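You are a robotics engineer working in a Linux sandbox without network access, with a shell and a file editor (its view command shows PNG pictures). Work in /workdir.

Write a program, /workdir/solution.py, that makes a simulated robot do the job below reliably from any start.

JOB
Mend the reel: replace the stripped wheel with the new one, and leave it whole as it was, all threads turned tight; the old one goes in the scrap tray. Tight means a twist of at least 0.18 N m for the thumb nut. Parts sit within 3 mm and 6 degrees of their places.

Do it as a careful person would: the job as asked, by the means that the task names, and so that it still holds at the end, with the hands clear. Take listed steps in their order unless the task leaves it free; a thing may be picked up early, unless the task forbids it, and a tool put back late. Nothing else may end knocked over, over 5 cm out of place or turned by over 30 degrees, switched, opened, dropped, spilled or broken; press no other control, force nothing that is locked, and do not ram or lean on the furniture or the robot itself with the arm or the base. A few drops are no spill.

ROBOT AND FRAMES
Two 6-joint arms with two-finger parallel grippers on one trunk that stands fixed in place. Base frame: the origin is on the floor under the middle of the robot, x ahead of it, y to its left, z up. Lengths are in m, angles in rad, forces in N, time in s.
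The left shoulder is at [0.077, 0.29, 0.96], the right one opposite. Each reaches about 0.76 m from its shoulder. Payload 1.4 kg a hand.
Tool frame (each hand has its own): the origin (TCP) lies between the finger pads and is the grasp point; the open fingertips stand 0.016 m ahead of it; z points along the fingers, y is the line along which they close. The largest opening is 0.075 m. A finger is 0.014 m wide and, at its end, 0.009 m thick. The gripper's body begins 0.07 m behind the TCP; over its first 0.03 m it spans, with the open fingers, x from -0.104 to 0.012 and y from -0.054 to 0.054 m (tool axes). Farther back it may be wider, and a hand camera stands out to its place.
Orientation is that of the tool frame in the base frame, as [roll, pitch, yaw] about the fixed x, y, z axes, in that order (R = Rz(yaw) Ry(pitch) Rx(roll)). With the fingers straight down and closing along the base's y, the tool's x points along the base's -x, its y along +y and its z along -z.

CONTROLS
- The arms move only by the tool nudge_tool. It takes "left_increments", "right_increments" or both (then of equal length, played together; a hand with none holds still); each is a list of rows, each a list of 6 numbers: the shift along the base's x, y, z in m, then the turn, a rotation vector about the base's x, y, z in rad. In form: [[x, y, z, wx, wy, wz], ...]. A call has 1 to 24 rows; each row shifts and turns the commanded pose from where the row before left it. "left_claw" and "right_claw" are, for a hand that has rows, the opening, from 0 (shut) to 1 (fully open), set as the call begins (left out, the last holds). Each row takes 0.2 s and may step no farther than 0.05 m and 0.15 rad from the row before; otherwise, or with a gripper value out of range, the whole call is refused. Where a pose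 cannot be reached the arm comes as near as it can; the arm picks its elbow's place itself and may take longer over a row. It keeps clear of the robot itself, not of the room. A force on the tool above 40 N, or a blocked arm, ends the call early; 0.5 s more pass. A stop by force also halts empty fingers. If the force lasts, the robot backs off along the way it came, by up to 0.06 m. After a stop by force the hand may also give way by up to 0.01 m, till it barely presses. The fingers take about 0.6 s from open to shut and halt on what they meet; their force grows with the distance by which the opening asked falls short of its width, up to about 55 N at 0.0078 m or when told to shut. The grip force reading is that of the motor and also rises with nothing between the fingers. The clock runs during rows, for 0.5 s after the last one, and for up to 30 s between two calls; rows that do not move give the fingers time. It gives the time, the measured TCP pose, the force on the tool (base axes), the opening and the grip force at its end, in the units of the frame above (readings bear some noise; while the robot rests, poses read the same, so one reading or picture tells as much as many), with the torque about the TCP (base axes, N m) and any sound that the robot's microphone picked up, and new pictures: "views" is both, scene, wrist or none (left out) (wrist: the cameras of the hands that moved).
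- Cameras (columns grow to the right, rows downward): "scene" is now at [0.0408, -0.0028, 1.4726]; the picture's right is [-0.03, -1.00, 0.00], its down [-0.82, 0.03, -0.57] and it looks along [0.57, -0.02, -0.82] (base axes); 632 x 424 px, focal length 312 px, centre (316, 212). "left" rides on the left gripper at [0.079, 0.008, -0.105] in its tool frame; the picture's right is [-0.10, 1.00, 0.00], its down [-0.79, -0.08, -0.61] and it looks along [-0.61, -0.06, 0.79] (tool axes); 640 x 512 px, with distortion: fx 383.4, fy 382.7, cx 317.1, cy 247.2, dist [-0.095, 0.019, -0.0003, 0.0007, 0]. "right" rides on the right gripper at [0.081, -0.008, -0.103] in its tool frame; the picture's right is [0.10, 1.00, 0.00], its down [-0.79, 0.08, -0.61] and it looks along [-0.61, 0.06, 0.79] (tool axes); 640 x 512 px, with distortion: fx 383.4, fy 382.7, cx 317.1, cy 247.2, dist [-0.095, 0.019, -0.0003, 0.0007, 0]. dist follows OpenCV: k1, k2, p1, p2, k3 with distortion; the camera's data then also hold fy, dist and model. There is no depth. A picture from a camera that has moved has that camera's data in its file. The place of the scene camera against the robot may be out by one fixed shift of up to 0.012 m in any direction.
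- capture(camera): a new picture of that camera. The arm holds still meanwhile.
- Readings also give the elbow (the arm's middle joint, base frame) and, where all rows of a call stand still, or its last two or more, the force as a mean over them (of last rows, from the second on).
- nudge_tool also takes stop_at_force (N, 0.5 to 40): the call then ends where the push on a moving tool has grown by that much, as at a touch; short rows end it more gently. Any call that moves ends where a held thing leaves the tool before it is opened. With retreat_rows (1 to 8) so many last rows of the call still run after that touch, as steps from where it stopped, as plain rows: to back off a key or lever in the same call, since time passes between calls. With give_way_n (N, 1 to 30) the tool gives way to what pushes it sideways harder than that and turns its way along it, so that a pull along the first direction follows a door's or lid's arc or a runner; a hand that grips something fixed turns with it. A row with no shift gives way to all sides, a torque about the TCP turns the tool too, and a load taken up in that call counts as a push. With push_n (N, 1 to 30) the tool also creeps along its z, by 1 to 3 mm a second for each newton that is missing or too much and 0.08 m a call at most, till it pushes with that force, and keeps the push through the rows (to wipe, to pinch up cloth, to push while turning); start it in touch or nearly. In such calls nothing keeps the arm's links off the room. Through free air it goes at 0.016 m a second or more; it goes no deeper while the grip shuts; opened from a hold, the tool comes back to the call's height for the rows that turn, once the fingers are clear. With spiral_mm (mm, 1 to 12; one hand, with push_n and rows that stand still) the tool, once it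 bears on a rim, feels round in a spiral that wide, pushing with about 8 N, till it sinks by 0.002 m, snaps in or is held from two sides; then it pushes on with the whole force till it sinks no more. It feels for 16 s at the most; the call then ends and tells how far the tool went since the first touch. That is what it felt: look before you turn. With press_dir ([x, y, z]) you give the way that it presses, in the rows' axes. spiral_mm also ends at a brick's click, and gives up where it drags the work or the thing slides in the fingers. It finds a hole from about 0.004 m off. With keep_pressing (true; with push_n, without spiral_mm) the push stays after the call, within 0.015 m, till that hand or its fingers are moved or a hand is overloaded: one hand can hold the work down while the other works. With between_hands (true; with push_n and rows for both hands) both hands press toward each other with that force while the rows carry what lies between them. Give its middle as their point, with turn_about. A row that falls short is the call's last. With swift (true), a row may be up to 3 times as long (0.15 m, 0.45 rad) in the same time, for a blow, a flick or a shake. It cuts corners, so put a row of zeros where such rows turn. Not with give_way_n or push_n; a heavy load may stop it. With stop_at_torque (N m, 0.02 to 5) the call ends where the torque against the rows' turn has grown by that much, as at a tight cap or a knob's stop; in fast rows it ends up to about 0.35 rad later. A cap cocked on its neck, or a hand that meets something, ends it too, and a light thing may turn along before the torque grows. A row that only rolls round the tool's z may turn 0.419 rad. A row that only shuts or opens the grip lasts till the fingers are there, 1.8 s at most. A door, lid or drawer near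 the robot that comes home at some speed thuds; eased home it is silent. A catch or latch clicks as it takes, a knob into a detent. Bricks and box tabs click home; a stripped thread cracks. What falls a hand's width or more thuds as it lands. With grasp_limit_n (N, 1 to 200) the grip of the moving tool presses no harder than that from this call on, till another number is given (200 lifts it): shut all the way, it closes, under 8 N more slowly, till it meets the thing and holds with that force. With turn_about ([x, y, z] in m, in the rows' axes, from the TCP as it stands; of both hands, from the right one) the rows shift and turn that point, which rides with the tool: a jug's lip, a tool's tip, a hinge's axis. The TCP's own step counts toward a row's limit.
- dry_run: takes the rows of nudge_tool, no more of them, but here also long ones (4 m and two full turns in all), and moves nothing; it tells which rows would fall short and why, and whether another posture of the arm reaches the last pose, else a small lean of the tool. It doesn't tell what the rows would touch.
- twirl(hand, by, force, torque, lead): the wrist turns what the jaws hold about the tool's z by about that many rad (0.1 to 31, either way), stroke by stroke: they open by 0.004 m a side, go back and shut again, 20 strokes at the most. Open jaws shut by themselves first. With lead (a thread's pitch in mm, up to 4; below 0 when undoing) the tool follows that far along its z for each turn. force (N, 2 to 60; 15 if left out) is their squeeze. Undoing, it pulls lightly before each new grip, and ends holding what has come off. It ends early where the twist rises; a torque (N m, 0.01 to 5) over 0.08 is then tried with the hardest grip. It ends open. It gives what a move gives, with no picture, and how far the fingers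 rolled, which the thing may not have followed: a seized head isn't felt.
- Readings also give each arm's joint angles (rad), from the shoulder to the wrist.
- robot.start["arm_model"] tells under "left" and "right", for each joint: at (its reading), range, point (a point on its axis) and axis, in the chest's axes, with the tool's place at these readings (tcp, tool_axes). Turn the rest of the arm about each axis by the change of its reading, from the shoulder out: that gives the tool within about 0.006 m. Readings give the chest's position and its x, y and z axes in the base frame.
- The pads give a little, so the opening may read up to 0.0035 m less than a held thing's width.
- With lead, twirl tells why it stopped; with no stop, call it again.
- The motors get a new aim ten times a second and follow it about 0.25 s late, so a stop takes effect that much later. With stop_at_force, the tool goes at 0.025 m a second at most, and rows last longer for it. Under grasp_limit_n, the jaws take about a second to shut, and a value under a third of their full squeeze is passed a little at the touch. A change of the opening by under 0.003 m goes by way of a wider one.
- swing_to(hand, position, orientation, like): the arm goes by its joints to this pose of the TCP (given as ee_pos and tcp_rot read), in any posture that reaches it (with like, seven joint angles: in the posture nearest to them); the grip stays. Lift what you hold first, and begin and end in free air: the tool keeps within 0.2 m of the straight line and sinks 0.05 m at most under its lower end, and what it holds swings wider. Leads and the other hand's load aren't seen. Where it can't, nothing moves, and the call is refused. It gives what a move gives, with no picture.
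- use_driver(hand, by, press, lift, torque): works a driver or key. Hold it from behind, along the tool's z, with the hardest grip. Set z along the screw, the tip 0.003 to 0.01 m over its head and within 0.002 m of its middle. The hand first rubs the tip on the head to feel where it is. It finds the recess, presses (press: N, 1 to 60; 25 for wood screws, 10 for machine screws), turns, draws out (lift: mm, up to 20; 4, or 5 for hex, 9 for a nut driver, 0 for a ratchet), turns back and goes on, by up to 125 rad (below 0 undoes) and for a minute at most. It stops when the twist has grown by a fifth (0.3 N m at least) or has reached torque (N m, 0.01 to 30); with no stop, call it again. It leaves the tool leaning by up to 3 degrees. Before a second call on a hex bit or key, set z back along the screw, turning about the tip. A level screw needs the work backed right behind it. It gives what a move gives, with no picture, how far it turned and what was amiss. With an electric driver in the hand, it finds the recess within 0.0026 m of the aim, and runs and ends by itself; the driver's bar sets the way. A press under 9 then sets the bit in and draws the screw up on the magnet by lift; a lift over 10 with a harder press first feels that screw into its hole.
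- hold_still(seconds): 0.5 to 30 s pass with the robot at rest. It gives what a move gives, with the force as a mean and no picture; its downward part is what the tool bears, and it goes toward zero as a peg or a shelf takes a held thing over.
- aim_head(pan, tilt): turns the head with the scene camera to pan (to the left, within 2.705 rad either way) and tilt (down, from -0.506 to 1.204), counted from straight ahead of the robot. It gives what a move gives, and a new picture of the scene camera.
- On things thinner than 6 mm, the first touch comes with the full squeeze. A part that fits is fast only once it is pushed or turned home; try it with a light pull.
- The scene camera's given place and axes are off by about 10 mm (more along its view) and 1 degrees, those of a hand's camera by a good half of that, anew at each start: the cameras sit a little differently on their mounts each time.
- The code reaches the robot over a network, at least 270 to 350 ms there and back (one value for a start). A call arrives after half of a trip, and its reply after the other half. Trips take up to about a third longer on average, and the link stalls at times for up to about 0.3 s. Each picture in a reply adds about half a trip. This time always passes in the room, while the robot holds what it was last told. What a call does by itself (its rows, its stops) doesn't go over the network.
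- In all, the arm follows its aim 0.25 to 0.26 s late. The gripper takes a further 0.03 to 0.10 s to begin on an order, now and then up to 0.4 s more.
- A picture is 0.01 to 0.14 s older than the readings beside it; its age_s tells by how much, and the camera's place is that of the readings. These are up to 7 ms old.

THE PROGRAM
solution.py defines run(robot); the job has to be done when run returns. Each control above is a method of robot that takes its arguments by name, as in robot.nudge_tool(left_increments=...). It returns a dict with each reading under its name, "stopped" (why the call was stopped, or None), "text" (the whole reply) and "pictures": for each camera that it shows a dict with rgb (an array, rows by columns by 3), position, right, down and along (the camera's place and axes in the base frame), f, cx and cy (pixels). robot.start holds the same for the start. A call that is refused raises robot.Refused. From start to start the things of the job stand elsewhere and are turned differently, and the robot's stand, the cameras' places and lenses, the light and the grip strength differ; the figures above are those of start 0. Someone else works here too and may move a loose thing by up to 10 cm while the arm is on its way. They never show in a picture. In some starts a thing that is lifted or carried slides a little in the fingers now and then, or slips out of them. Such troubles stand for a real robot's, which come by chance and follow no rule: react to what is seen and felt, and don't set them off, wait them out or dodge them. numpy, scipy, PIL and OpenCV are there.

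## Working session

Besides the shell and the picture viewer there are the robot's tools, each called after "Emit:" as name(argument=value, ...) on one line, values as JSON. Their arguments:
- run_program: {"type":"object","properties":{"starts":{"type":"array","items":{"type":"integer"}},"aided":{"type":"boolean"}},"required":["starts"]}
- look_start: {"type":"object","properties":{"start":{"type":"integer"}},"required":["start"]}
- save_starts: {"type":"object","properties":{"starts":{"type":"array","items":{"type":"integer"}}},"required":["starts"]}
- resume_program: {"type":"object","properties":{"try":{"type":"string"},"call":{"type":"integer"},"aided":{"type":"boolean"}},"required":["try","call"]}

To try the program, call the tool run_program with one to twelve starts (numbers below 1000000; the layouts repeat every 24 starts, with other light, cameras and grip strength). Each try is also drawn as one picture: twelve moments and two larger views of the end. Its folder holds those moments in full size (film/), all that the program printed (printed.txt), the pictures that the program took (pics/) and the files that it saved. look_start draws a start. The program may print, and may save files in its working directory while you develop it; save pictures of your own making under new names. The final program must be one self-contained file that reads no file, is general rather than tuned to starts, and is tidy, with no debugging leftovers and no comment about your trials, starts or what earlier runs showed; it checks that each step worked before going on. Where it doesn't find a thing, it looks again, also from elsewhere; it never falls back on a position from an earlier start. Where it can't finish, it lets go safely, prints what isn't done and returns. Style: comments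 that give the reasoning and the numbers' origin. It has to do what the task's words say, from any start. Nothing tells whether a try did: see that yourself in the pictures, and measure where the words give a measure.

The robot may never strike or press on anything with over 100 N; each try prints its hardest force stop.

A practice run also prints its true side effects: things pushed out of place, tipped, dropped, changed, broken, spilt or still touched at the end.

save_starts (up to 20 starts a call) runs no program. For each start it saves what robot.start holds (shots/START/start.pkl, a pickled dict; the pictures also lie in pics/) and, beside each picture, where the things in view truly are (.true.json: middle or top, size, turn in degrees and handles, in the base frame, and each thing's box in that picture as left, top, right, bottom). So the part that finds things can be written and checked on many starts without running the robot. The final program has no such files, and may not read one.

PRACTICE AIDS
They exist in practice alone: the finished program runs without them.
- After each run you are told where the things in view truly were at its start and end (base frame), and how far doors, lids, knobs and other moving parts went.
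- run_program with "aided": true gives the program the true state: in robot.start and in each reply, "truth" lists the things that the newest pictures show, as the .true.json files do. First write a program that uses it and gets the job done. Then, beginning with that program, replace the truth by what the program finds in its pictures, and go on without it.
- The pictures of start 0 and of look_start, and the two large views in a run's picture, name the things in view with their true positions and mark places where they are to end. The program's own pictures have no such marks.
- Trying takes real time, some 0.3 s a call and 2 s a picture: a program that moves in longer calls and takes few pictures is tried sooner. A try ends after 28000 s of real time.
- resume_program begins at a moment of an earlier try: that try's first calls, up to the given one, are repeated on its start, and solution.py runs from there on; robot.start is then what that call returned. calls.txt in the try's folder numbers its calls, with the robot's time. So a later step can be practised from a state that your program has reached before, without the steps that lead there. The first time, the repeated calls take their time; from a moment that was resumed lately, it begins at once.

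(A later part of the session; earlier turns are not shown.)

Emit:
run_program(starts=[0,1,2,3,4,6,8,9,10,12,13,14], aided=true)

```text
start 0: the program ran to its end; ended at 1243 s after 590 calls; force stops 0; side effects: none; picture: runs/021_start0/film.png
truly, at the start (base frame, m): reel case middle [0.501, 0.03, 0.785], turned -90.0 degrees; new wheel middle [0.548, -0.18, 0.752], turned 139.0 degrees; reel lid middle [0.49, 0.03, 0.79], turned -90.0 degrees; thumb nut middle [0.49, 0.03, 0.809], turned -90.0 degrees; scrap tray top [0.6, 0.22, 0.744], turned -90.0 degrees; scrap tray middle [0.6, 0.22, 0.755], turned -90.0 degrees
truly, at the end (base frame, m): reel case middle [0.501, 0.031, 0.785], turned -92.0 degrees; reel lid middle [0.49, 0.031, 0.79], turned -91.0 degrees; thumb nut middle [0.49, 0.031, 0.809], turned 166.0 degrees; stripped wheel middle [0.578, 0.224, 0.756], turned -64.0 degrees; scrap tray top [0.6, 0.22, 0.744], turned -90.0 degrees
it lid            ok  n74 sh0.79 st0.6 at[-0.04  0.75 39.02] tilt[ 0.01 -0.01] d[ 0.29 -0.88  0.02]  T[490.  31. 790.] y-91 t0
[ 578 1218.7]     fit thumb nut      ok  n65 sh0.86 st1.6 at[-0.02  1.12 61.7 ] tilt[-0.86  0.73] d[ 0.02  0.37 -0.27]  T[490.  31. 809.] y-172 t0
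[ 579 1221.9] turn_nut -0.572 -1.183 0.001
[ 580 1223.8]   !! nudge_tool stopped in row 4 (left hand): the torque grew by the amount asked; the commanded pose is now the measured one []
[ 580 1223.8]       mv l 10 by[ 2.74  1.86 -1.25] err[-1.08 -2.06  1.2 ] [-0.31 -0.09 50.72] w25.7 tw-0.01 contact
[ 580 1223.8]   turn_nut -> (-0.341, stopped in row 4 (left hand): the torque grew by the amount asked; the commanded pose is now the measured one)
[ 580 1223.8] turn_nut -0.572 -0.385 0
[ 581 1225.3]       mv l  2 by[-0.27  0.7  -0.01] err[-0.12  0.17 -0.52] [ 0.05 -0.04  1.75] w25.7 tw0.29 contact
[ 581 1225.3]   turn_nut -> (-0.057, None)
[ 581 1225.3] turn_nut -0.572 -0.442 0
[ 582 1226.8]       mv l  2 by[ 0.18 -0.04 -0.02] err[-0.   -0.06  0.45] [-0.08 -0.11  1.94] w25.7 tw0.33 contact
[ 582 1226.8]   turn_nut -> (-0.053, None)
[ 582 1226.8] turn_nut -0.572 -0.495 0
[ 583 1228.2]       mv l  2 by[ 0.06  0.18 -0.01] err[-0.18  0.25 -0.19] [-0.    0.09  2.21] w25.7 tw0.34 contact
[ 583 1228.2]   turn_nut -> (-0.049, None)
[ 583 1228.2] turn_nut -0.572 -0.544 0
[ 584 1229.6]       mv l  2 by[ 0.24 -0.14 -0.02] err[-0.04  0.21  0.13] [0.02 0.05 2.19] w25.7 tw0.40 contact
[ 584 1229.6]   turn_nut -> (-0.049, None)
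[ 584 1229.6] leave_post
[ 587 1234.3]       mv l  5 by[ 0.    0.   15.01] err[-1.34  0.59 -2.89] [ 0.21  0.39 -0.03] w43.9 tw-0.01 
[ 588 1236.6]       mv l  6 by[ 1.34 -0.59 17.9 ] err[-0.15 -0.25 -0.21] [ 0.14  0.26 -0.03] w43.9 tw-0.01 
[ 589 1236.6]     plate ok  n94 sh0.98 st0.4 d[-0.01 -0.3   0.12] r[ 0.02  0.1  -0.13] prior[1.51 1.51 1.51] sd[0.35 0.39 0.2 ]
[ 589 1236.6]     fit lid            ok  n84 sh0.88 st0.2 at[-0.09  0.44 39.  ] tilt[ 0.01 -0.  ] d[-0.05 -0.31 -0.  ]  T[490.  31. 790.] y-91 t0
[ 589 1236.6]     fit thumb nut      ok  n48 sh0.67 st1.0 at[ 0.05  0.64 61.03] tilt[-0.49  0.9 ] d[ 0.14  0.2  -0.67]  T[490.  31. 809.] y166 t0
[ 590 1242.6]       mv l 20 by[-231.61  351.59  143.36] err[ 0.36 -0.1   2.97] [ 0.33 -0.63 -0.02] w43.9 tw0.10 
[ 590 1242.6] END real 1273 cpu 76 [array([ 2.79,  0.19,  0.45,  0.  ,  0.85,  0.03,  4.43, 11.12,  5.13,  4.63,  3.81,  4.57]), array([ 2.56,  0.41,  0.15,  0.  ,  1.55,  0.77,  3.62, 13.75,  4.71,  3.65,  4.16,  8.92])]

start 1: the program ran to its end; ended at 955 s after 391 calls; force stops 0; side effects: none; picture: runs/021_start1/film.png
truly, at the start (base frame, m): reel case middle [0.501, -0.07, 0.785], turned -90.0 degrees; new wheel middle [0.548, -0.223, 0.752], turned 80.0 degrees; reel lid middle [0.49, -0.07, 0.79], turned -90.0 degrees; thumb nut middle [0.49, -0.07, 0.809], turned -90.0 degrees; scrap tray top [0.6, 0.12, 0.744], turned -90.0 degrees; scrap tray middle [0.6, 0.12, 0.755], turned -90.0 degrees; leaflet middle [0.721, -0.19, 0.873], turned -88.0 degrees
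truly, at the end (base frame, m): reel case middle [0.501, -0.069, 0.785], turned -92.0 degrees; new wheel middle [0.49, -0.068, 0.77], turned 93.0 degrees; reel lid middle [0.49, -0.069, 0.79], turned -91.0 degrees; thumb nut middle [0.49, -0.069, 0.809], turned 37.0 degrees; stripped wheel middle [0.584, 0.106, 0.756], turned -78.0 degrees; scrap tray top [0.6, 0.12, 0.744], turned -90.0 degrees
[ 0.16  0.06 -0.12] [ 0.02 -0.14  0.08] w44.3 tw-0.03 
[ 380  927.7]     plate ok  n62 sh0.83 st0.2 d[ 0.24 -0.1  -0.17] r[-0.03  0.05  0.04] prior[1.51 1.51 1.5 ] sd[0.38 0.25 0.13]
[ 380  927.7]     fit lid            ok  n88 sh0.92 st0.7 at[-0.49  0.94 38.99] tilt[0.   0.02] d[-0.23 -1.28 -0.01]  T[489. -69. 790.] y-90 t0
[ 380  927.7]     fit thumb nut      ok  n63 sh0.83 st1.1 at[-0.25  1.02 62.26] tilt[ 0.67 -1.34] d[ 0.23  0.07 -0.3 ]  T[490. -69. 810.] y156 t0
[ 381  931.0] turn_nut 0.478 -0.918 0.001
[ 382  937.2]   !! nudge_tool stopped in row 16 (right hand): the torque grew by the amount asked; the commanded pose is now the measured one []
[ 382  937.2]       mv r 21 by[-2.62  3.09 -1.56] err[ 0.87 -2.06  1.79] [-0.59 -0.07 50.4 ] w26.2 tw-0.09 contact
[ 382  937.2]   turn_nut -> (-1.918, stopped in row 16 (right hand): the torque grew by the amount asked; the commanded pose is now the measured one)
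[ 382  937.2] turn_nut 0.478 -0.126 0
[ 383  938.7]       mv r  2 by[-1.82  0.42 -0.  ] err[ 1.32  0.26 -0.7 ] [-0.2  -0.27  1.55] w26.2 tw0.27 contact
[ 383  938.7]   turn_nut -> (-0.060, None)
[ 383  938.7] turn_nut 0.478 -0.186 0
[ 384  940.2]       mv r  2 by[-1.3  -0.11 -0.  ] err[ 1.27 -0.05  0.  ] [-0.12 -0.35  1.9 ] w26.2 tw0.33 contact
[ 384  940.2]   turn_nut -> (-0.054, None)
[ 384  940.2] turn_nut 0.478 -0.240 0
[ 385  941.7]       mv r  2 by[-1.24  0.18 -0.  ] err[ 1.46 -0.35  0.05] [-0.09 -0.52  1.96] w26.2 tw0.37 contact
[ 385  941.7]   turn_nut -> (-0.053, None)
[ 385  941.7] leave_post
[ 388  946.5]       mv r  5 by[ 0.    0.   14.86] err[-0.82 -0.58 -4.2 ] [-0.29  0.47 -0.03] w44.0 tw0.01 
[ 389  948.9]       mv r  6 by[ 0.82  0.58 19.05] err[ 0.07  0.22 -0.5 ] [-0.04  0.03  0.01] w44.0 tw0.02 
[ 390  948.9]     plate ok  n77 sh0.91 st0.3 d[ 0.23 -0.15 -0.05] r[0.12 0.05 0.01] prior[1.62 1.61 1.59] sd[0.41 0.41 0.16]
[ 390  948.9]     fit lid            ok  n86 sh0.88 st0.6 at[ 0.51  1.39 38.99] tilt[ 0.02 -0.  ] d[ 1.    0.45 -0.01]  T[490. -69. 790.] y-91 t0
[ 390  948.9]     fit thumb nut      ok  n65 sh0.86 st0.8 at[ 0.44  1.32 61.27] tilt[ 0.29 -1.42] d[-0.07 -0.07 -0.99]  T[490. -69. 809.] y37 t0
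[ 391  954.7]       mv r 19 by[-247.17 -310.28  138.2 ] err[-0.03  2.03  2.93] [ 0.16 -0.98 -0.46] w44.0 tw-0.05 
[ 391  954.7] END real 989 cpu 66 [array([ 2.66,  0.24,  0.09,  0.  ,  0.99,  0.06,  4.94, 11.08,  4.94,  2.86,  6.98,  6.4 ]), array([ 0.2 ,  0.  ,  0.  ,  0.  ,  0.  ,  0.04,  3.62, 10.93,  7.5 ,  3.85,  4.57,  4.03])]

start 2: the program ran to its end; ended at 992 s after 409 calls; force stops 0; side effects: none; picture: runs/021_start2/film.png
truly, at the start (base frame, m): reel case middle [0.501, 0.03, 0.785], turned -90.0 degrees; new wheel middle [0.611, -0.06, 0.752], turned -140.0 degrees; reel lid middle [0.49, 0.03, 0.79], turned -90.0 degrees; thumb nut middle [0.49, 0.03, 0.809], turned -90.0 degrees; scrap tray top [0.6, 0.22, 0.744], turned -90.0 degrees; scrap tray middle [0.6, 0.22, 0.755], turned -90.0 degrees
truly, at the end (base frame, m): reel case middle [0.501, 0.031, 0.785], turned -92.0 degrees; reel lid middle [0.49, 0.031, 0.79], turned -93.0 degrees; thumb nut middle [0.49, 0.031, 0.809], turned 84.0 degrees; stripped wheel middle [0.587, 0.223, 0.756], turned -64.0 degrees; scrap tray top [0.6, 0.22, 0.744], turned -90.0 degrees
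    mv l  2 by[ 0.35  0.19 -0.02] err[-0.33 -0.17 -0.19] [-0.23  0.21  1.96] w26.2 tw0.36 contact
[ 396  966.7]   turn_nut -> (-0.053, None)
[ 396  966.7] turn_nut -0.577 -0.556 0
[ 397  968.3]       mv l  2 by[ 0.39  0.28 -0.02] err[-0.62 -0.15 -0.16] [-0.09  0.2   1.94] w26.3 tw0.36 contact
[ 397  968.3]   turn_nut -> (-0.053, None)
[ 397  968.3] turn_nut -0.577 -0.609 0
[ 398  969.8]       mv l  2 by[ 0.69  0.26 -0.02] err[-0.8  -0.34  0.07] [-0.09  0.2   1.82] w26.4 tw0.34 contact
[ 398  969.8]   turn_nut -> (-0.055, None)
[ 398  969.8] turn_nut -0.577 -0.665 0
[ 399  971.4]       mv l  2 by[ 0.88  0.45 -0.02] err[-1.02 -0.32  0.29] [-0.    0.24  1.35] w26.4 tw0.28 contact
[ 399  971.4]   turn_nut -> (-0.064, None)
[ 399  971.4] turn_nut -0.577 -0.728 0
[ 400  972.9]       mv l  2 by[ 1.12  0.44 -0.03] err[-0.7  -0.17  0.26] [-0.04  0.18  1.25] w26.3 tw0.24 contact
[ 400  972.9]   turn_nut -> (-0.065, None)
[ 400  972.9] turn_nut -0.577 -0.794 0
[ 401  974.6]       mv l  2 by[ 0.81  0.29 -0.02] err[-0.13 -0.42 -0.03] [0.1  0.31 0.87] w26.1 tw0.22 contact
[ 401  974.6]   turn_nut -> (-0.072, None)
[ 401  974.6] turn_nut -0.577 -0.866 0
[ 402  976.6]       mv l  2 by[ 0.27  0.54 -0.03] err[-0.21 -0.88 -0.38] [-0.12  0.27  1.22] w25.9 tw0.27 contact
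[ 402  976.6]   turn_nut -> (-0.066, None)
[ 402  976.6] turn_nut -0.577 -0.932 0
[ 403  978.1]       mv l  2 by[ 0.34  0.98 -0.02] err[-0.58 -1.17 -0.04] [-0.24  0.32  2.03] w25.9 tw0.38 contact
[ 403  978.1]   turn_nut -> (-0.052, None)
[ 403  978.1] leave_post
[ 406  983.0]       mv l  5 by[ 0.    0.   14.55] err[-1.08  0.73 -2.56] [ 0.16  0.2  -0.05] w43.8 tw0.04 
[ 407  985.3]       mv l  6 by[ 1.08 -0.73 17.11] err[ 1.29 -0.88  3.43] [-0.05 -0.1   0.  ] w43.8 tw0.04 
[ 408  985.3]     plate ok  n81 sh0.92 st0.3 d[-0.1  -0.2  -0.04] r[-0.09  0.09 -0.07] prior[1.58 1.57 1.56] sd[0.47 0.46 0.19]
[ 408  985.3]     fit lid            ok  n84 sh0.87 st0.5 at[ 0.23  1.11 38.99] tilt[ 0.01 -0.02] d[-0.11 -0.33 -0.01]  T[490.  31. 790.] y-93 t0
[ 408  985.3]     fit thumb nut      ok  n60 sh0.79 st1.0 at[ 0.03  1.05 61.54] tilt[-0.9 -0.5] d[-0.2  -0.05 -0.25]  T[490.  31. 809.] y84 t0
[ 409  991.4]       mv l 20 by[-233.15  355.4   136.33] err[ 0.71 -1.43  2.25] [ 0.3  -0.26 -0.42] w43.8 tw0.03 
[ 409  991.4] END real 987 cpu 65 [array([ 1.83,  0.19,  0.46,  0.  ,  0.32,  0.24,  4.12, 13.38,  8.9 ,  6.04,  5.95,  5.05]), array([ 2.87,  1.  ,  0.15,  0.34,  0.47,  0.29,  3.42, 14.3 ,  7.06,  5.36,  4.78,  4.83])]

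start 3: the program ran to its end; ended at 1009 s after 414 calls; force stops 0; side effects: none; picture: runs/021_start3/film.png
truly, at the start (base frame, m): reel case middle [0.501, -0.12, 0.785], turned -90.0 degrees; new wheel middle [0.45, -0.248, 0.752], turned -26.0 degrees; reel lid middle [0.49, -0.12, 0.79], turned -90.0 degrees; thumb nut middle [0.49, -0.12, 0.809], turned -90.0 degrees; scrap tray top [0.6, 0.07, 0.744], turned -90.0 degrees; scrap tray middle [0.6, 0.07, 0.755], turned -90.0 degrees
truly, at the end (base frame, m): reel case middle [0.501, -0.119, 0.785], turned -92.0 degrees; reel lid middle [0.49, -0.119, 0.79], turned -90.0 degrees; thumb nut middle [0.49, -0.119, 0.809], turned 84.0 degrees; stripped wheel middle [0.587, 0.062, 0.756], turned -74.0 degrees; scrap tray top [0.6, 0.07, 0.744], turned -90.0 degrees
2 0.530 0
[ 401  984.2]       mv r  2 by[ 0.12 -0.02 -0.02] err[ 0.18 -0.02  0.45] [-0.08 -0.07  1.68] w26.6 tw0.30 contact
[ 401  984.2]   turn_nut -> (-0.058, None)
[ 401  984.2] turn_nut 0.422 0.472 0
[ 402  985.6]       mv r  2 by[-0.25  0.15 -0.02] err[-0.01 -0.28 -0.25] [-0.08  0.04  1.39] w26.6 tw0.24 contact
[ 402  985.6]   turn_nut -> (-0.063, None)
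[ 402  985.6] turn_nut 0.422 0.409 0
[ 403  987.1]       mv r  2 by[-0.06  0.42 -0.02] err[-0.13 -0.16  0.25] [0.01 0.1  1.43] w26.6 tw0.21 contact
[ 403  987.1]   turn_nut -> (-0.062, None)
[ 403  987.1] turn_nut 0.422 0.346 0
[ 404  989.1]       mv r  2 by[ 0.08  0.3  -0.02] err[-0.3   0.27 -0.44] [-0.01  0.1   0.98] w26.3 tw0.17 contact
[ 404  989.1]   turn_nut -> (-0.070, None)
[ 404  989.1] turn_nut 0.422 0.276 0
[ 405  990.6]       mv r  2 by[ 0.25 -0.11 -0.02] err[-0.23  0.2  -0.04] [0.04 0.07 1.  ] w26.0 tw0.22 contact
[ 405  990.6]   turn_nut -> (-0.070, None)
[ 405  990.6] turn_nut 0.422 0.206 0
[ 406  992.6]       mv r  2 by[ 0.18 -0.04 -0.02] err[0.14 0.07 0.07] [ 0.06 -0.05  1.82] w25.8 tw0.26 contact
[ 406  992.6]   turn_nut -> (-0.055, None)
[ 406  992.6] turn_nut 0.422 0.151 0
[ 407  994.1]       mv r  2 by[-0.16  0.06 -0.01] err[0.3  0.1  0.07] [0.03 0.12 2.09] w25.8 tw0.34 contact
[ 407  994.1]   turn_nut -> (-0.051, None)
[ 407  994.1] turn_nut 0.422 0.100 0
[ 408  995.5]       mv r  2 by[-0.32  0.03 -0.02] err[0.59 0.31 0.08] [-0.27 -0.12  2.23] w25.8 tw0.38 contact
[ 408  995.5]   turn_nut -> (-0.048, None)
[ 408  995.5] leave_post
[ 411 1000.4]       mv r  5 by[ 0.    0.   14.95] err[-0.25  0.04 -1.66] [ 0.04 -0.02  0.03] w43.9 tw0.03 
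[ 412 1002.7]       mv r  6 by[ 0.25 -0.04 16.61] err[-0.1   0.13 -2.04] [-0.08  0.26  0.02] w43.9 tw0.01 
[ 413 1002.7]     plate ok  n83 sh0.89 st0.3 d[-0.37 -0.05 -0.18] r[0.01 0.02 0.02] prior[1.56 1.55 1.54] sd[0.33 0.38 0.17]
[ 413 1002.7]     fit lid            ok  n92 sh0.90 st0.3 at[-0.2   1.03 38.99] tilt[0.01 0.  ] d[-0.03 -0.13 -0.01]  T[ 490. -119.  790.] y-90 t0
[ 413 1002.7]     fit thumb nut      ok  n66 sh0.87 st1.0 at[-0.28  1.13 61.81] tilt[0.77 0.02] d[-0.08  0.1  -0.39]  T[ 490. -119.  809.] y84 t0
[ 414 1008.4]       mv r 18 by[-240.91 -276.06  148.03] err[-0.96  0.41  2.77] [-0.07 -0.42  0.15] w43.9 tw-0.05 
[ 414 1008.4] END real 1029 cpu 64 [array([ 2.68,  0.73,  0.39,  0.19,  1.05,  0.87,  5.9 , 13.51,  6.17,  5.44,  6.05,  6.77]), array([ 0.33,  0.  ,  0.  ,  0.  ,  0.  ,  0.03,  4.02, 10.25,  7.85,  3.72,  5.71,  4.13])]

start 4: the program ran to its end; ended at 943 s after 389 calls; force stops 0; side effects: none; picture: runs/021_start4/film.png
truly, at the start (base frame, m): reel case middle [0.501, -0.17, 0.785], turned -90.0 degrees; new wheel middle [0.483, -0.319, 0.752], turned 164.0 degrees; reel lid middle [0.49, -0.17, 0.79], turned -90.0 degrees; thumb nut middle [0.49, -0.17, 0.809], turned -90.0 degrees; scrap tray top [0.6, 0.02, 0.744], turned -90.0 degrees; scrap tray middle [0.6, 0.02, 0.755], turned -90.0 degrees
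truly, at the end (base frame, m): reel case middle [0.501, -0.169, 0.785], turned -92.0 degrees; new wheel middle [0.489, -0.169, 0.77], turned -167.0 degrees; reel lid middle [0.49, -0.169, 0.79], turned -91.0 degrees; thumb nut middle [0.49, -0.169, 0.809], turned 98.0 degrees; stripped wheel middle [0.576, 0.007, 0.756], turned -77.0 degrees; scrap tray top [0.6, 0.02, 0.744], turned -90.0 degrees
 ] err[-0.72 -0.7   0.69] [-0.   -0.28 -0.08] w43.9 tw-0.02 
[ 378  918.3]     plate ok  n78 sh0.94 st0.2 d[ 0.1  -0.31  0.01] r[ 0.03  0.04 -0.02] prior[1.51 1.51 1.51] sd[0.3  0.23 0.14]
[ 378  918.3]     fit lid            ok  n81 sh0.84 st1.0 at[-0.97 -0.38 38.99] tilt[-0.01  0.  ] d[-1.13 -1.74 -0.01]  T[ 489. -170.  790.] y-91 t0
[ 378  918.3]     fit thumb nut      ok  n61 sh0.80 st1.2 at[-0.72 -0.28 62.31] tilt[ 0.63 -0.75] d[ 0.25  0.11 -0.68]  T[ 489. -170.  810.] y-179 t0
[ 379  921.2] turn_nut 0.268 -1.268 0.003
[ 380  926.4]   !! nudge_tool stopped in row 11 (right hand): the torque grew by the amount asked; the commanded pose is now the measured one []
[ 380  926.4]       mv r 23 by[-2.07  3.79 -3.61] err[ 0.44 -2.34  3.45] [ -0.39  -0.35 101.06] w25.9 tw-0.09 contact
[ 380  926.4]   turn_nut -> (-1.313, stopped in row 11 (right hand): the torque grew by the amount asked; the commanded pose is now the measured one)
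[ 380  926.4] turn_nut 0.268 0.408 0
[ 381  927.9]       mv r  2 by[-1.96 -0.98  0.  ] err[1.36 1.65 0.26] [ 0.23 -0.67  2.1 ] w25.9 tw0.26 contact
[ 381  927.9]   turn_nut -> (-0.051, None)
[ 381  927.9] turn_nut 0.268 0.358 0
[ 382  929.4]       mv r  2 by[-1.41 -1.53  0.01] err[1.79 1.76 0.19] [ 0.19 -0.47  2.22] w25.9 tw0.33 contact
[ 382  929.4]   turn_nut -> (-0.049, None)
[ 382  929.4] turn_nut 0.268 0.309 0
[ 383  930.8]       mv r  2 by[-1.83 -1.65  0.  ] err[1.83 1.57 0.11] [ 0.23 -0.52  2.36] w25.9 tw0.37 contact
[ 383  930.8]   turn_nut -> (-0.046, None)
[ 383  930.8] leave_post
[ 386  935.6]       mv r  5 by[ 0.  0. 14.] err[-0.66 -0.21 -1.25] [-0.03  0.14  0.17] w43.8 tw-0.04 
[ 387  937.8]       mv r  5 by[ 0.66  0.21 15.25] err[0.62 0.05 0.97] [-0.02  0.05  0.16] w43.8 tw0.01 
[ 388  937.8]     plate ok  n89 sh0.96 st0.4 d[0.24 0.03 0.41] r[ 0.04 -0.13 -0.07] prior[1.51 1.51 1.51] sd[0.37 0.4  0.2 ]
[ 388  937.8]     fit lid            ok  n78 sh0.87 st1.1 at[ 0.68  0.87 39.03] tilt[ 0.   -0.01] d[1.64 1.25 0.03]  T[ 490. -169.  790.] y-91 t0
[ 388  937.8]     fit thumb nut      ok  n58 sh0.76 st1.0 at[ 0.58  1.09 61.49] tilt[ 0.51 -0.31] d[-0.1   0.22 -0.82]  T[ 490. -169.  809.] y98 t0
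[ 389  943.2]       mv r 16 by[-232.85 -197.    150.01] err[-0.23  1.72  2.68] [-0.12 -0.98  0.27] w43.8 tw0.01 
[ 389  943.2] END real 932 cpu 64 [array([ 2.91,  0.68,  0.  ,  0.13,  0.97,  0.94,  4.53, 12.37,  6.57,  5.56,  4.35,  6.31]), array([ 0.  ,  0.  ,  0.  ,  0.01,  0.  ,  0.  ,  3.38, 11.83,  7.7 ,  3.74,  3.8 ,  4.1 ])]

start 6: the program ran to its end; ended at 995 s after 410 calls; force stops 0; side effects: none; picture: runs/021_start6/film.png
truly, at the start (base frame, m): reel case middle [0.501, -0.07, 0.785], turned -90.0 degrees; new wheel middle [0.493, -0.207, 0.752], turned 125.0 degrees; reel lid middle [0.49, -0.07, 0.79], turned -90.0 degrees; thumb nut middle [0.49, -0.07, 0.809], turned -90.0 degrees; scrap tray top [0.6, 0.12, 0.744], turned -90.0 degrees; scrap tray middle [0.6, 0.12, 0.755], turned -90.0 degrees
truly, at the end (base frame, m): reel case middle [0.501, -0.069, 0.785], turned -92.0 degrees; reel lid middle [0.49, -0.069, 0.79], turned -78.0 degrees; thumb nut middle [0.49, -0.069, 0.809], turned -162.0 degrees; stripped wheel middle [0.599, 0.12, 0.756], turned -66.0 degrees; scrap tray top [0.6, 0.12, 0.744], turned -90.0 degrees
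01]  T[490. -70. 790.] y-77 t0
[ 397  965.6]     fit thumb nut      ok  n64 sh0.84 st0.7 at[-0.19  0.51 62.55] tilt[ 1.53 -0.65] d[ 0.18  0.06 -0.1 ]  T[490. -69. 810.] y-50 t0
[ 398  968.2]       mv r  3 by[-0.18 -1.59 -0.63] err[-0.94 -0.26  1.11] [-0.1   0.15 -0.11] w44.5 tw-0.01 
[ 399  970.6] turn_nut 0.504 -0.892 0.001
[ 400  975.8]   !! nudge_tool stopped in row 14 (right hand): the torque grew by the amount asked; the commanded pose is now the measured one []
[ 400  975.8]       mv r 21 by[-1.76  4.67 -1.56] err[-1.07 -1.89  0.49] [-0.21  0.16 56.64] w26.2 tw-0.07 contact
[ 400  975.8]   turn_nut -> (-1.802, stopped in row 14 (right hand): the torque grew by the amount asked; the commanded pose is now the measured one)
[ 400  975.8] turn_nut 0.504 0.009 0
[ 401  977.3]       mv r  2 by[ 0.16 -0.04 -0.02] err[-0.43  0.78 -0.27] [0.   0.23 1.89] w26.2 tw0.29 contact
[ 401  977.3]   turn_nut -> (-0.054, None)
[ 401  977.3] turn_nut 0.504 -0.045 0
[ 402  978.8]       mv r  2 by[ 0.43 -0.65 -0.03] err[-0.63  0.79  0.02] [0.06 0.28 2.16] w26.2 tw0.35 contact
[ 402  978.8]   turn_nut -> (-0.050, None)
[ 402  978.8] turn_nut 0.504 -0.095 0
[ 403  980.2]       mv r  2 by[ 0.64 -0.66 -0.03] err[-0.58  0.66 -0.01] [0.12 0.14 2.61] w26.2 tw0.35 contact
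[ 403  980.2]   turn_nut -> (-0.042, None)
[ 403  980.2] turn_nut 0.504 -0.136 0
[ 404  981.7]       mv r  2 by[ 0.59 -0.56 -0.02] err[-0.47  0.74  0.09] [0.13 0.2  2.71] w26.1 tw0.37 contact
[ 404  981.7]   turn_nut -> (-0.040, None)
[ 404  981.7] leave_post
[ 407  986.3]       mv r  5 by[ 0.    0.   14.79] err[-0.11 -0.07 -1.92] [-0.04  0.13  0.01] w44.5 tw0.02 
[ 408  988.6]       mv r  6 by[ 0.11  0.07 16.71] err[-0.17 -0.07 -1.1 ] [-0.01  0.09  0.03] w44.5 tw0.02 
[ 409  988.6]     plate ok  n69 sh0.90 st0.4 d[ 0.08 -0.27 -0.47] r[ 0.03 -0.08 -0.03] prior[1.56 1.55 1.55] sd[0.59 0.45 0.18]
[ 409  988.6]     fit lid            ok  n80 sh0.82 st0.7 at[ 0.32  0.95 38.98] tilt[ 0.01 -0.01] d[ 0.69  0.5  -0.02]  T[490. -69. 790.] y-78 t0
[ 409  988.6]     fit thumb nut      ok  n52 sh0.68 st1.1 at[ 0.25  1.11 61.39] tilt[ 1.2  -0.23] d[-0.07  0.16 -1.17]  T[490. -69. 809.] y-162 t0
[ 410  994.5]       mv r 19 by[-235.9  -318.91  135.02] err[-0.17  1.25  3.13] [-0.05 -0.53  0.03] w44.5 tw-0.06 
[ 410  994.5] END real 1008 cpu 69 [array([ 2.61,  0.44,  0.17,  0.15,  1.36,  0.65,  3.81, 14.08,  8.15,  4.47,  5.05,  7.45]), array([ 2.64,  0.83,  0.04,  0.02,  0.52,  0.59,  3.79, 14.04,  5.85,  7.9 ,  3.8 ,  4.55])]

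start 8: the program ran to its end; ended at 933 s after 378 calls; force stops 0; side effects: none; picture: runs/021_start8/film.png
truly, at the start (base frame, m): reel case middle [0.401, -0.17, 0.785], turned -90.0 degrees; new wheel middle [0.318, -0.293, 0.752], turned 53.0 degrees; reel lid middle [0.39, -0.17, 0.79], turned -90.0 degrees; thumb nut middle [0.39, -0.17, 0.809], turned -90.0 degrees; scrap tray top [0.5, 0.02, 0.744], turned -90.0 degrees; scrap tray middle [0.5, 0.02, 0.755], turned -90.0 degrees; leaflet middle [0.612, -0.28, 0.873], turned -88.0 degrees
truly, at the end (base frame, m): reel case middle [0.401, -0.169, 0.785], turned -92.0 degrees; new wheel middle [0.39, -0.169, 0.77], turned 86.0 degrees; reel lid middle [0.39, -0.168, 0.79], turned -88.0 degrees; thumb nut middle [0.39, -0.169, 0.809], turned 100.0 degrees; stripped wheel middle [0.487, 0.01, 0.756], turned -73.0 degrees; scrap tray top [0.5, 0.02, 0.744], turned -90.0 degrees; leaflet middle [0.612, -0.28, 0.873], turned -88.0 degrees
.14 -0.06] [-0.    0.16 -0.09] w44.3 tw-0.06 
[ 367  907.8]     plate ok  n57 sh0.84 st0.4 d[ 0.36 -0.22 -0.06] r[ 0.08  0.08 -0.01] prior[1.51 1.51 1.5 ] sd[0.35 0.29 0.12]
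[ 367  907.8]     fit lid            ok  n78 sh0.85 st0.3 at[ 0.36  1.88 39.01] tilt[0.02 0.01] d[-0.04 -0.01  0.01]  T[ 390. -168.  790.] y-88 t0
[ 367  907.8]     fit thumb nut      ok  n55 sh0.72 st0.8 at[ 0.18  1.77 62.05] tilt[-0.07 -1.73] d[-0.18 -0.12 -0.62]  T[ 390. -169.  810.] y180 t0
[ 368  911.3] turn_nut 0.350 -1.186 0.001
[ 369  915.9]   !! nudge_tool stopped in row 10 (right hand): the torque grew by the amount asked; the commanded pose is now the measured one []
[ 369  915.9]       mv r 23 by[-1.27  4.76 -1.61] err[-0.81 -4.17  1.78] [ -0.76   0.34 102.41] w25.8 tw-0.04 contact
[ 369  915.9]   turn_nut -> (-1.287, stopped in row 10 (right hand): the torque grew by the amount asked; the commanded pose is now the measured one)
[ 369  915.9] turn_nut 0.350 0.514 0
[ 370  917.4]       mv r  2 by[-0.41  0.69 -0.02] err[0.17 0.01 0.08] [-0.17 -0.15  1.91] w25.7 tw0.22 contact
[ 370  917.4]   turn_nut -> (-0.054, None)
[ 370  917.4] turn_nut 0.350 0.460 0
[ 371  918.9]       mv r  2 by[-0.23  0.1  -0.02] err[ 0.01 -0.24 -0.1 ] [-0.19 -0.03  2.19] w25.7 tw0.29 contact
[ 371  918.9]   turn_nut -> (-0.049, None)
[ 371  918.9] turn_nut 0.350 0.411 0
[ 372  920.4]       mv r  2 by[-0.06  0.35 -0.02] err[ 0.05 -0.23 -0.17] [-0.15 -0.01  2.22] w25.7 tw0.35 contact
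[ 372  920.4]   turn_nut -> (-0.048, None)
[ 372  920.4] leave_post
[ 375  925.2]       mv r  5 by[ 0.    0.   14.69] err[-0.37 -0.01 -0.93] [0.03 0.04 0.  ] w44.0 tw-0.02 
[ 376  927.4]       mv r  5 by[ 0.37  0.01 15.63] err[ 0.09  0.18 -0.65] [-0.01  0.13  0.06] w44.0 tw0.01 
[ 377  927.4]     plate ok  n77 sh0.89 st0.3 d[-0.03  0.19 -0.05] r[ 0.06 -0.12  0.03] prior[1.52 1.51 1.51] sd[0.45 0.46 0.18]
[ 377  927.4]     fit lid            ok  n80 sh0.82 st0.3 at[ 0.4   1.69 38.99] tilt[0.02 0.01] d[ 0.04 -0.19 -0.01]  T[ 390. -168.  790.] y-88 t0
[ 377  927.4]     fit thumb nut      ok  n63 sh0.83 st0.6 at[ 0.35  1.71 61.25] tilt[ 0.19 -1.34] d[-0.05  0.01 -0.8 ]  T[ 390. -169.  809.] y100 t0
[ 378  932.5]       mv r 14 by[-137.02 -201.37  156.25] err[-1.32  1.83  1.25] [ 0.08 -0.48  0.29] w44.0 tw-0.06 
[ 378  932.5] END real 935 cpu 62 [array([ 2.53,  0.07,  0.25,  0.01,  0.75,  0.56,  4.45, 11.82,  9.85,  7.16,  3.56,  5.85]), array([ 0.  ,  0.  ,  0.  ,  0.01,  0.  ,  0.  ,  3.22, 11.55,  7.84,  3.81,  4.33,  3.93])]

start 9: the program ran to its end; ended at 587 s after 232 calls; force stops 0; side effects: reel nut is still touched; picture: runs/021_start9/film.png
truly, at the start (base frame, m): reel case middle [0.501, -0.07, 0.785], turned -90.0 degrees; new wheel middle [0.395, -0.055, 0.752], turned 39.0 degrees; reel lid middle [0.49, -0.07, 0.79], turned -90.0 degrees; thumb nut middle [0.49, -0.07, 0.809], turned -90.0 degrees; scrap tray top [0.6, 0.12, 0.744], turned -90.0 degrees; scrap tray middle [0.6, 0.12, 0.755], turned -90.0 degrees
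truly, at the end (base frame, m): reel case middle [0.501, -0.071, 0.785], turned -89.0 degrees; new wheel middle [0.395, -0.055, 0.752], turned 39.0 degrees; reel lid middle [0.49, -0.072, 0.79], turned -89.0 degrees; thumb nut middle [0.49, -0.071, 0.817], turned 29.0 degrees; scrap tray top [0.6, 0.12, 0.744], turned -90.0 degrees; scrap tray middle [0.6, 0.12, 0.755], turned -90.0 degrees; leaflet middle [0.786, -0.083, 0.873], turned -87.0 degrees
 -1.88 39.  ] tilt[ 0.02 -0.01] d[ 0.2  -0.08 -0.  ]  T[490. -72. 790.] y-89 t0
[ 226  572.3]   come_over_post -> View
[ 226  572.3]     fit thumb nut      ok  n67 sh0.88 st1.6 at[ 0.05 -1.64 69.58] tilt[-0.76  0.44] d[-0.12  0.24  3.83]  T[490. -71. 817.] y33 t0
[ 227  575.2]       mv r  4 by[ -1.57  -0.72 -21.8 ] err[1.21 0.04 2.46] [-0.13 -0.22 -0.11] w44.8 tw0.01 
[ 228  575.2]     plate ok  n78 sh0.90 st0.3 d[ 0.08 -0.2  -0.14] r[-0.08  0.03 -0.06] prior[1.51 1.51 1.5 ] sd[0.26 0.32 0.18]
[ 228  575.2]   begin_strokes -> (right, 0.481, 1.536)
[ 228  575.2] grip_nut right 0.481 -1.055 30.000
[ 229  579.6]       mv r 12 by[-0.23  3.08 -4.01] err[-0.62 -0.29 -0.25] [-0.14 -0.03  0.09] w44.8 tw0.07 
[ 230  579.6]     plate ok  n66 sh0.89 st0.1 d[-0.07  0.05 -0.11] r[-0.    0.04 -0.03] prior[1.52 1.51 1.51] sd[0.34 0.29 0.18]
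[ 230  579.6]     fit lid            ok  n101 sh0.90 st0.7 at[-0.29 -1.92 38.97] tilt[ 0.01 -0.01] d[-0.47 -0.04 -0.03]  T[490. -72. 790.] y-89 t0
[ 230  579.6]     fit thumb nut      ok  n66 sh0.87 st0.8 at[-0.19 -1.82 69.  ] tilt[-0.26  0.69] d[ 0.1   0.1  -0.58]  T[490. -71. 817.] y33 t0
[ 231  583.1] turn_nut 0.481 2.017
[ 232  587.0]   !! nudge_tool stopped in row 14 (right hand): the held thing left the tool; the commanded pose is now the measured one []
Trouble: the thumb nut has slipped out of the fingers.
[ 232  587.0] CRASH .above(self.post, height + share * climb), start + share * (yaw - start),
           ~~~~~~~~~~^^^^^^^^^^^^^^^^^^^^^^^^^^^^^^^^^^^^^^^^^^^^^^^^^^^^^^^^^^^^^^^^^^^^^^^^^^^^^^^^^^^^^^^^^
                                 SCREWING_LEAN) for share in eased(int(abs(yaw - start) / 0.146) + 1)], **options)
                                 ^^^^^^^^^^^^^^^^^^^^^^^^^^^^^^^^^^^^^^^^^^^^^^^^^^^^^^^^^^^^^^^^^^^^^^^^^^^^^^^^^
  File "solution.py", line 1723, in _afollow
    q0, t0 = self.joints, self.tool; r = _follow(self, poses, **k); g = gap(self.tool, poses[-1])
                                         ~~~~~~~^^^^^^^^^^^^^^^^^^
  File "solution.py", line 866, in follow
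    stopped = self.send(rows[first:first + 24], **options)
  File "solution.py", line 835, in send
    raise Trouble(f"the {part.name} has slipped out of the fingers")
<run_path>.Trouble: the thumb nut has slipped out of the fingers

[ 232  587.0] END real 598 cpu 37 [array([ 2.51,  0.33,  0.03,  0.  ,  1.  ,  0.01,  4.73, 12.86,  8.34,  2.9 ,  6.12,  7.55]), array([ 0.18,  0.  ,  0.  ,  0.  ,  0.  ,  0.04,  3.21, 12.1 ,  7.57,  5.65,  3.75,  4.18])]

start 10: the program ran to its end; ended at 1051 s after 444 calls; force stops 0; side effects: none; picture: runs/021_start10/film.png
truly, at the start (base frame, m): reel case middle [0.501, -0.12, 0.785], turned -90.0 degrees; new wheel middle [0.407, -0.253, 0.752], turned 147.0 degrees; reel lid middle [0.49, -0.12, 0.79], turned -90.0 degrees; thumb nut middle [0.49, -0.12, 0.809], turned -90.0 degrees; scrap tray top [0.6, 0.07, 0.744], turned -90.0 degrees; scrap tray middle [0.6, 0.07, 0.755], turned -90.0 degrees; leaflet middle [0.745, -0.236, 0.873], turned -80.0 degrees
truly, at the end (base frame, m): reel case middle [0.501, -0.119, 0.785], turned -92.0 degrees; new wheel middle [0.49, -0.118, 0.77], turned 169.0 degrees; reel lid middle [0.49, -0.119, 0.79], turned -88.0 degrees; thumb nut middle [0.49, -0.119, 0.809], turned 79.0 degrees; stripped wheel middle [0.585, 0.06, 0.756], turned -74.0 degrees; scrap tray top [0.6, 0.07, 0.744], turned -90.0 degrees
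9  0.54  0.62] w25.8 tw0.10 contact
[ 430 1018.3]   turn_nut -> (-3.060, None)
[ 432 1021.0] grip_nut right 0.393 1.929 30.000
[ 433 1026.8]       mv r 22 by[-0.14 -5.54 -3.1 ] err[ 1.01 -0.42 -0.29] [-0.08  0.04  0.04] w43.9 tw-0.06 
[ 434 1026.8]     plate ok  n70 sh0.93 st0.3 d[ 0.12 -0.25  0.08] r[ 0.05 -0.01 -0.07] prior[1.51 1.51 1.5 ] sd[0.34 0.26 0.14]
[ 434 1026.8]     fit lid            ok  n78 sh0.83 st0.5 at[ 0.53  1.31 39.  ] tilt[-0.01  0.01] d[1.01 0.25 0.  ]  T[ 490. -119.  790.] y-87 t0
[ 434 1026.8]     fit thumb nut      ok  n64 sh0.84 st1.3 at[ 0.22  1.18 62.07] tilt[ 0.06 -1.01] d[-0.31 -0.13 -0.75]  T[ 490. -119.  810.] y160 t0
[ 435 1030.1] turn_nut 0.393 -1.143 0.001
[ 436 1035.0]   !! nudge_tool stopped in row 10 (right hand): the torque grew by the amount asked; the commanded pose is now the measured one []
[ 436 1035.0]       mv r 23 by[-1.63  4.72 -1.61] err[-1.22 -3.66  1.49] [ -0.62   0.34 102.05] w26.0 tw-0.08 contact
[ 436 1035.0]   turn_nut -> (-1.295, stopped in row 10 (right hand): the torque grew by the amount asked; the commanded pose is now the measured one)
[ 436 1035.0] turn_nut 0.393 0.551 0
[ 437 1036.5]       mv r  2 by[ 0.15  0.13 -0.02] err[-0.63  0.48 -0.07] [-0.3  -0.05  1.54] w26.0 tw0.26 contact
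[ 437 1036.5]   turn_nut -> (-0.060, None)
[ 437 1036.5] turn_nut 0.393 0.490 0
[ 438 1038.0]       mv r  2 by[ 0.55 -0.36 -0.02] err[-0.55  0.34 -0.14] [-0.29 -0.    2.26] w26.0 tw0.35 contact
[ 438 1038.0]   turn_nut -> (-0.048, None)
[ 438 1038.0] leave_post
[ 441 1042.7]       mv r  5 by[ 0.    0.   14.84] err[-0.14 -0.18 -2.02] [-0.15  0.26  0.09] w44.1 tw-0.01 
[ 442 1045.0]       mv r  6 by[ 0.14  0.18 16.86] err[-0.13 -0.07 -0.21] [ 0.03 -0.09  0.1 ] w44.1 tw0.02 
[ 443 1045.0]     plate ok  n92 sh0.99 st0.2 d[-0.01  0.25 -0.02] r[ 0.03  0.01 -0.03] prior[1.52 1.52 1.51] sd[0.38 0.42 0.19]
[ 443 1045.0]     fit lid            ok  n76 sh0.78 st0.5 at[ 0.37  1.61 38.98] tilt[0.01 0.01] d[-0.16  0.3  -0.02]  T[ 490. -119.  790.] y-88 t0
[ 443 1045.0]     fit thumb nut      ok  n43 sh0.75 st0.5 at[ 0.31  1.67 60.94] tilt[-0.07 -0.92] d[-0.06  0.06 -1.13]  T[ 490. -119.  809.] y79 t0
[ 444 1050.4]       mv r 17 by[-217.19 -249.05  148.86] err[-0.69  1.92 -0.12] [-0.03 -0.38  0.3 ] w44.1 tw-0.02 
[ 444 1050.4] END real 1053 cpu 70 [array([ 2.49,  0.55,  0.12,  0.15,  0.89,  0.27,  4.39, 16.72,  5.74,  3.58,  5.47,  6.01]), array([ 0.  ,  0.  ,  0.01,  0.  ,  0.  ,  0.03,  3.66, 10.94,  7.85,  3.7 ,  3.62,  4.15])]

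start 12: the program ran to its end; ended at 963 s after 392 calls; force stops 0; side effects: none; picture: runs/021_start12/film.png
truly, at the start (base frame, m): reel case middle [0.501, -0.07, 0.785], turned -90.0 degrees; new wheel middle [0.401, -0.07, 0.752], turned 117.0 degrees; reel lid middle [0.49, -0.07, 0.79], turned -90.0 degrees; thumb nut middle [0.49, -0.07, 0.809], turned -90.0 degrees; scrap tray top [0.6, 0.12, 0.744], turned -90.0 degrees; scrap tray middle [0.6, 0.12, 0.755], turned -90.0 degrees
truly, at the end (base frame, m): reel case middle [0.501, -0.069, 0.785], turned -92.0 degrees; new wheel middle [0.49, -0.068, 0.77], turned 107.0 degrees; reel lid middle [0.49, -0.069, 0.79], turned -84.0 degrees; thumb nut middle [0.49, -0.069, 0.809], turned 106.0 degrees; stripped wheel middle [0.581, 0.104, 0.756], turned -70.0 degrees; scrap tray top [0.6, 0.12, 0.744], turned -90.0 degrees
-0.42  2.14 62.26] tilt[ 0.75 -1.07] d[ 0.15  0.06 -0.61]  T[490. -69. 810.] y-173 t0
[ 380  937.6] turn_nut 0.496 -1.040 0.001
[ 381  941.9]   !! nudge_tool stopped in row 10 (right hand): the torque grew by the amount asked; the commanded pose is now the measured one []
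[ 381  941.9]       mv r 23 by[-3.06  4.91 -1.61] err[-0.27 -5.26  0.83] [ -0.32   0.19 105.89] w25.9 tw0.00 contact
[ 381  941.9]   turn_nut -> (-1.225, stopped in row 10 (right hand): the torque grew by the amount asked; the commanded pose is now the measured one)
[ 381  941.9] turn_nut 0.496 0.721 0
[ 382  943.4]       mv r  2 by[-0.34  1.51 -0.02] err[-0.14 -0.5  -0.11] [-0.39 -0.11  1.54] w25.9 tw0.25 contact
[ 382  943.4]   turn_nut -> (-0.060, None)
[ 382  943.4] turn_nut 0.496 0.660 0
[ 383  944.9]       mv r  2 by[ 0.05  0.62 -0.02] err[ 0.19 -0.53  0.6 ] [-0.35 -0.12  1.58] w26.0 tw0.32 contact
[ 383  944.9]   turn_nut -> (-0.060, None)
[ 383  944.9] turn_nut 0.496 0.601 0
[ 384  946.4]       mv r  2 by[-0.28  0.64 -0.02] err[ 0.2  -0.65  0.04] [-0.35 -0.07  1.75] w26.0 tw0.33 contact
[ 384  946.4]   turn_nut -> (-0.057, None)
[ 384  946.4] turn_nut 0.496 0.544 0
[ 385  947.9]       mv r  2 by[-0.28  0.77 -0.02] err[ 0.16 -1.09  0.16] [-0.38 -0.01  2.04] w26.0 tw0.35 contact
[ 385  947.9]   turn_nut -> (-0.052, None)
[ 385  947.9] turn_nut 0.496 0.492 0
[ 386  949.5]       mv r  2 by[-0.22  1.2  -0.03] err[ 0.16 -1.15  0.07] [-0.33  0.03  2.13] w26.0 tw0.40 contact
[ 386  949.5]   turn_nut -> (-0.050, None)
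[ 386  949.5] leave_post
[ 389  954.4]       mv r  5 by[ 0.    0.   14.89] err[-0.35 -0.24 -1.83] [-0.19  0.31  0.05] w43.8 tw0.01 
[ 390  956.7]       mv r  6 by[ 0.35  0.24 16.72] err[ 0.59  0.56 -0.18] [0.03 0.02 0.09] w43.8 tw-0.03 
[ 391  956.7]     plate ok  n79 sh0.90 st0.2 d[ 0.13 -0.17 -0.09] r[-0.01  0.02 -0.01] prior[1.51 1.51 1.51] sd[0.46 0.49 0.2 ]
[ 391  956.7]     fit lid            ok  n90 sh0.90 st0.7 at[-0.06  0.98 39.  ] tilt[0.02 0.  ] d[ 0.51 -1.1  -0.  ]  T[490. -69. 790.] y-84 t0
[ 391  956.7]     fit thumb nut      ok  n66 sh0.87 st0.5 at[-0.1   1.02 61.85] tilt[ 0.84 -0.68] d[-0.04  0.04 -0.41]  T[490. -69. 809.] y106 t0
[ 392  962.7]       mv r 19 by[-234.81 -310.48  123.27] err[ 0.39 -0.18  4.17] [-0.23 -0.83  0.12] w43.8 tw-0.05 
[ 392  962.7] END real 977 cpu 66 [array([ 2.86,  1.  ,  0.1 ,  0.23,  1.55,  0.02,  5.49, 13.52,  8.13,  5.28,  6.46,  6.26]), array([ 0.  ,  0.02,  0.  ,  0.01,  0.  ,  0.02,  2.85, 11.58,  7.62,  3.68,  5.42,  4.1 ])]

start 13: the program ran to its end; ended at 947 s after 387 calls; force stops 0; side effects: none; picture: runs/021_start13/film.png
truly, at the start (base frame, m): reel case middle [0.401, -0.17, 0.785], turned -90.0 degrees; new wheel middle [0.48, -0.322, 0.752], turned 114.0 degrees; reel lid middle [0.39, -0.17, 0.79], turned -90.0 degrees; thumb nut middle [0.39, -0.17, 0.809], turned -90.0 degrees; scrap tray top [0.5, 0.02, 0.744], turned -90.0 degrees; scrap tray middle [0.5, 0.02, 0.755], turned -90.0 degrees; leaflet middle [0.698, -0.24, 0.873], turned -90.0 degrees
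truly, at the end (base frame, m): reel case middle [0.401, -0.169, 0.785], turned -92.0 degrees; new wheel middle [0.39, -0.168, 0.77], turned 133.0 degrees; reel lid middle [0.39, -0.168, 0.79], turned -88.0 degrees; thumb nut middle [0.39, -0.169, 0.809], turned 98.0 degrees; stripped wheel middle [0.497, 0.018, 0.756], turned -72.0 degrees; scrap tray top [0.5, 0.02, 0.744], turned -90.0 degrees
  2.04 62.06] tilt[-0.38 -1.65] d[-0.16 -0.06 -0.32]  T[ 390. -169.  810.] y180 t0
[ 375  922.1] turn_nut 0.378 -1.158 0.001
[ 376  926.0]   !! nudge_tool stopped in row 10 (right hand): the torque grew by the amount asked; the commanded pose is now the measured one []
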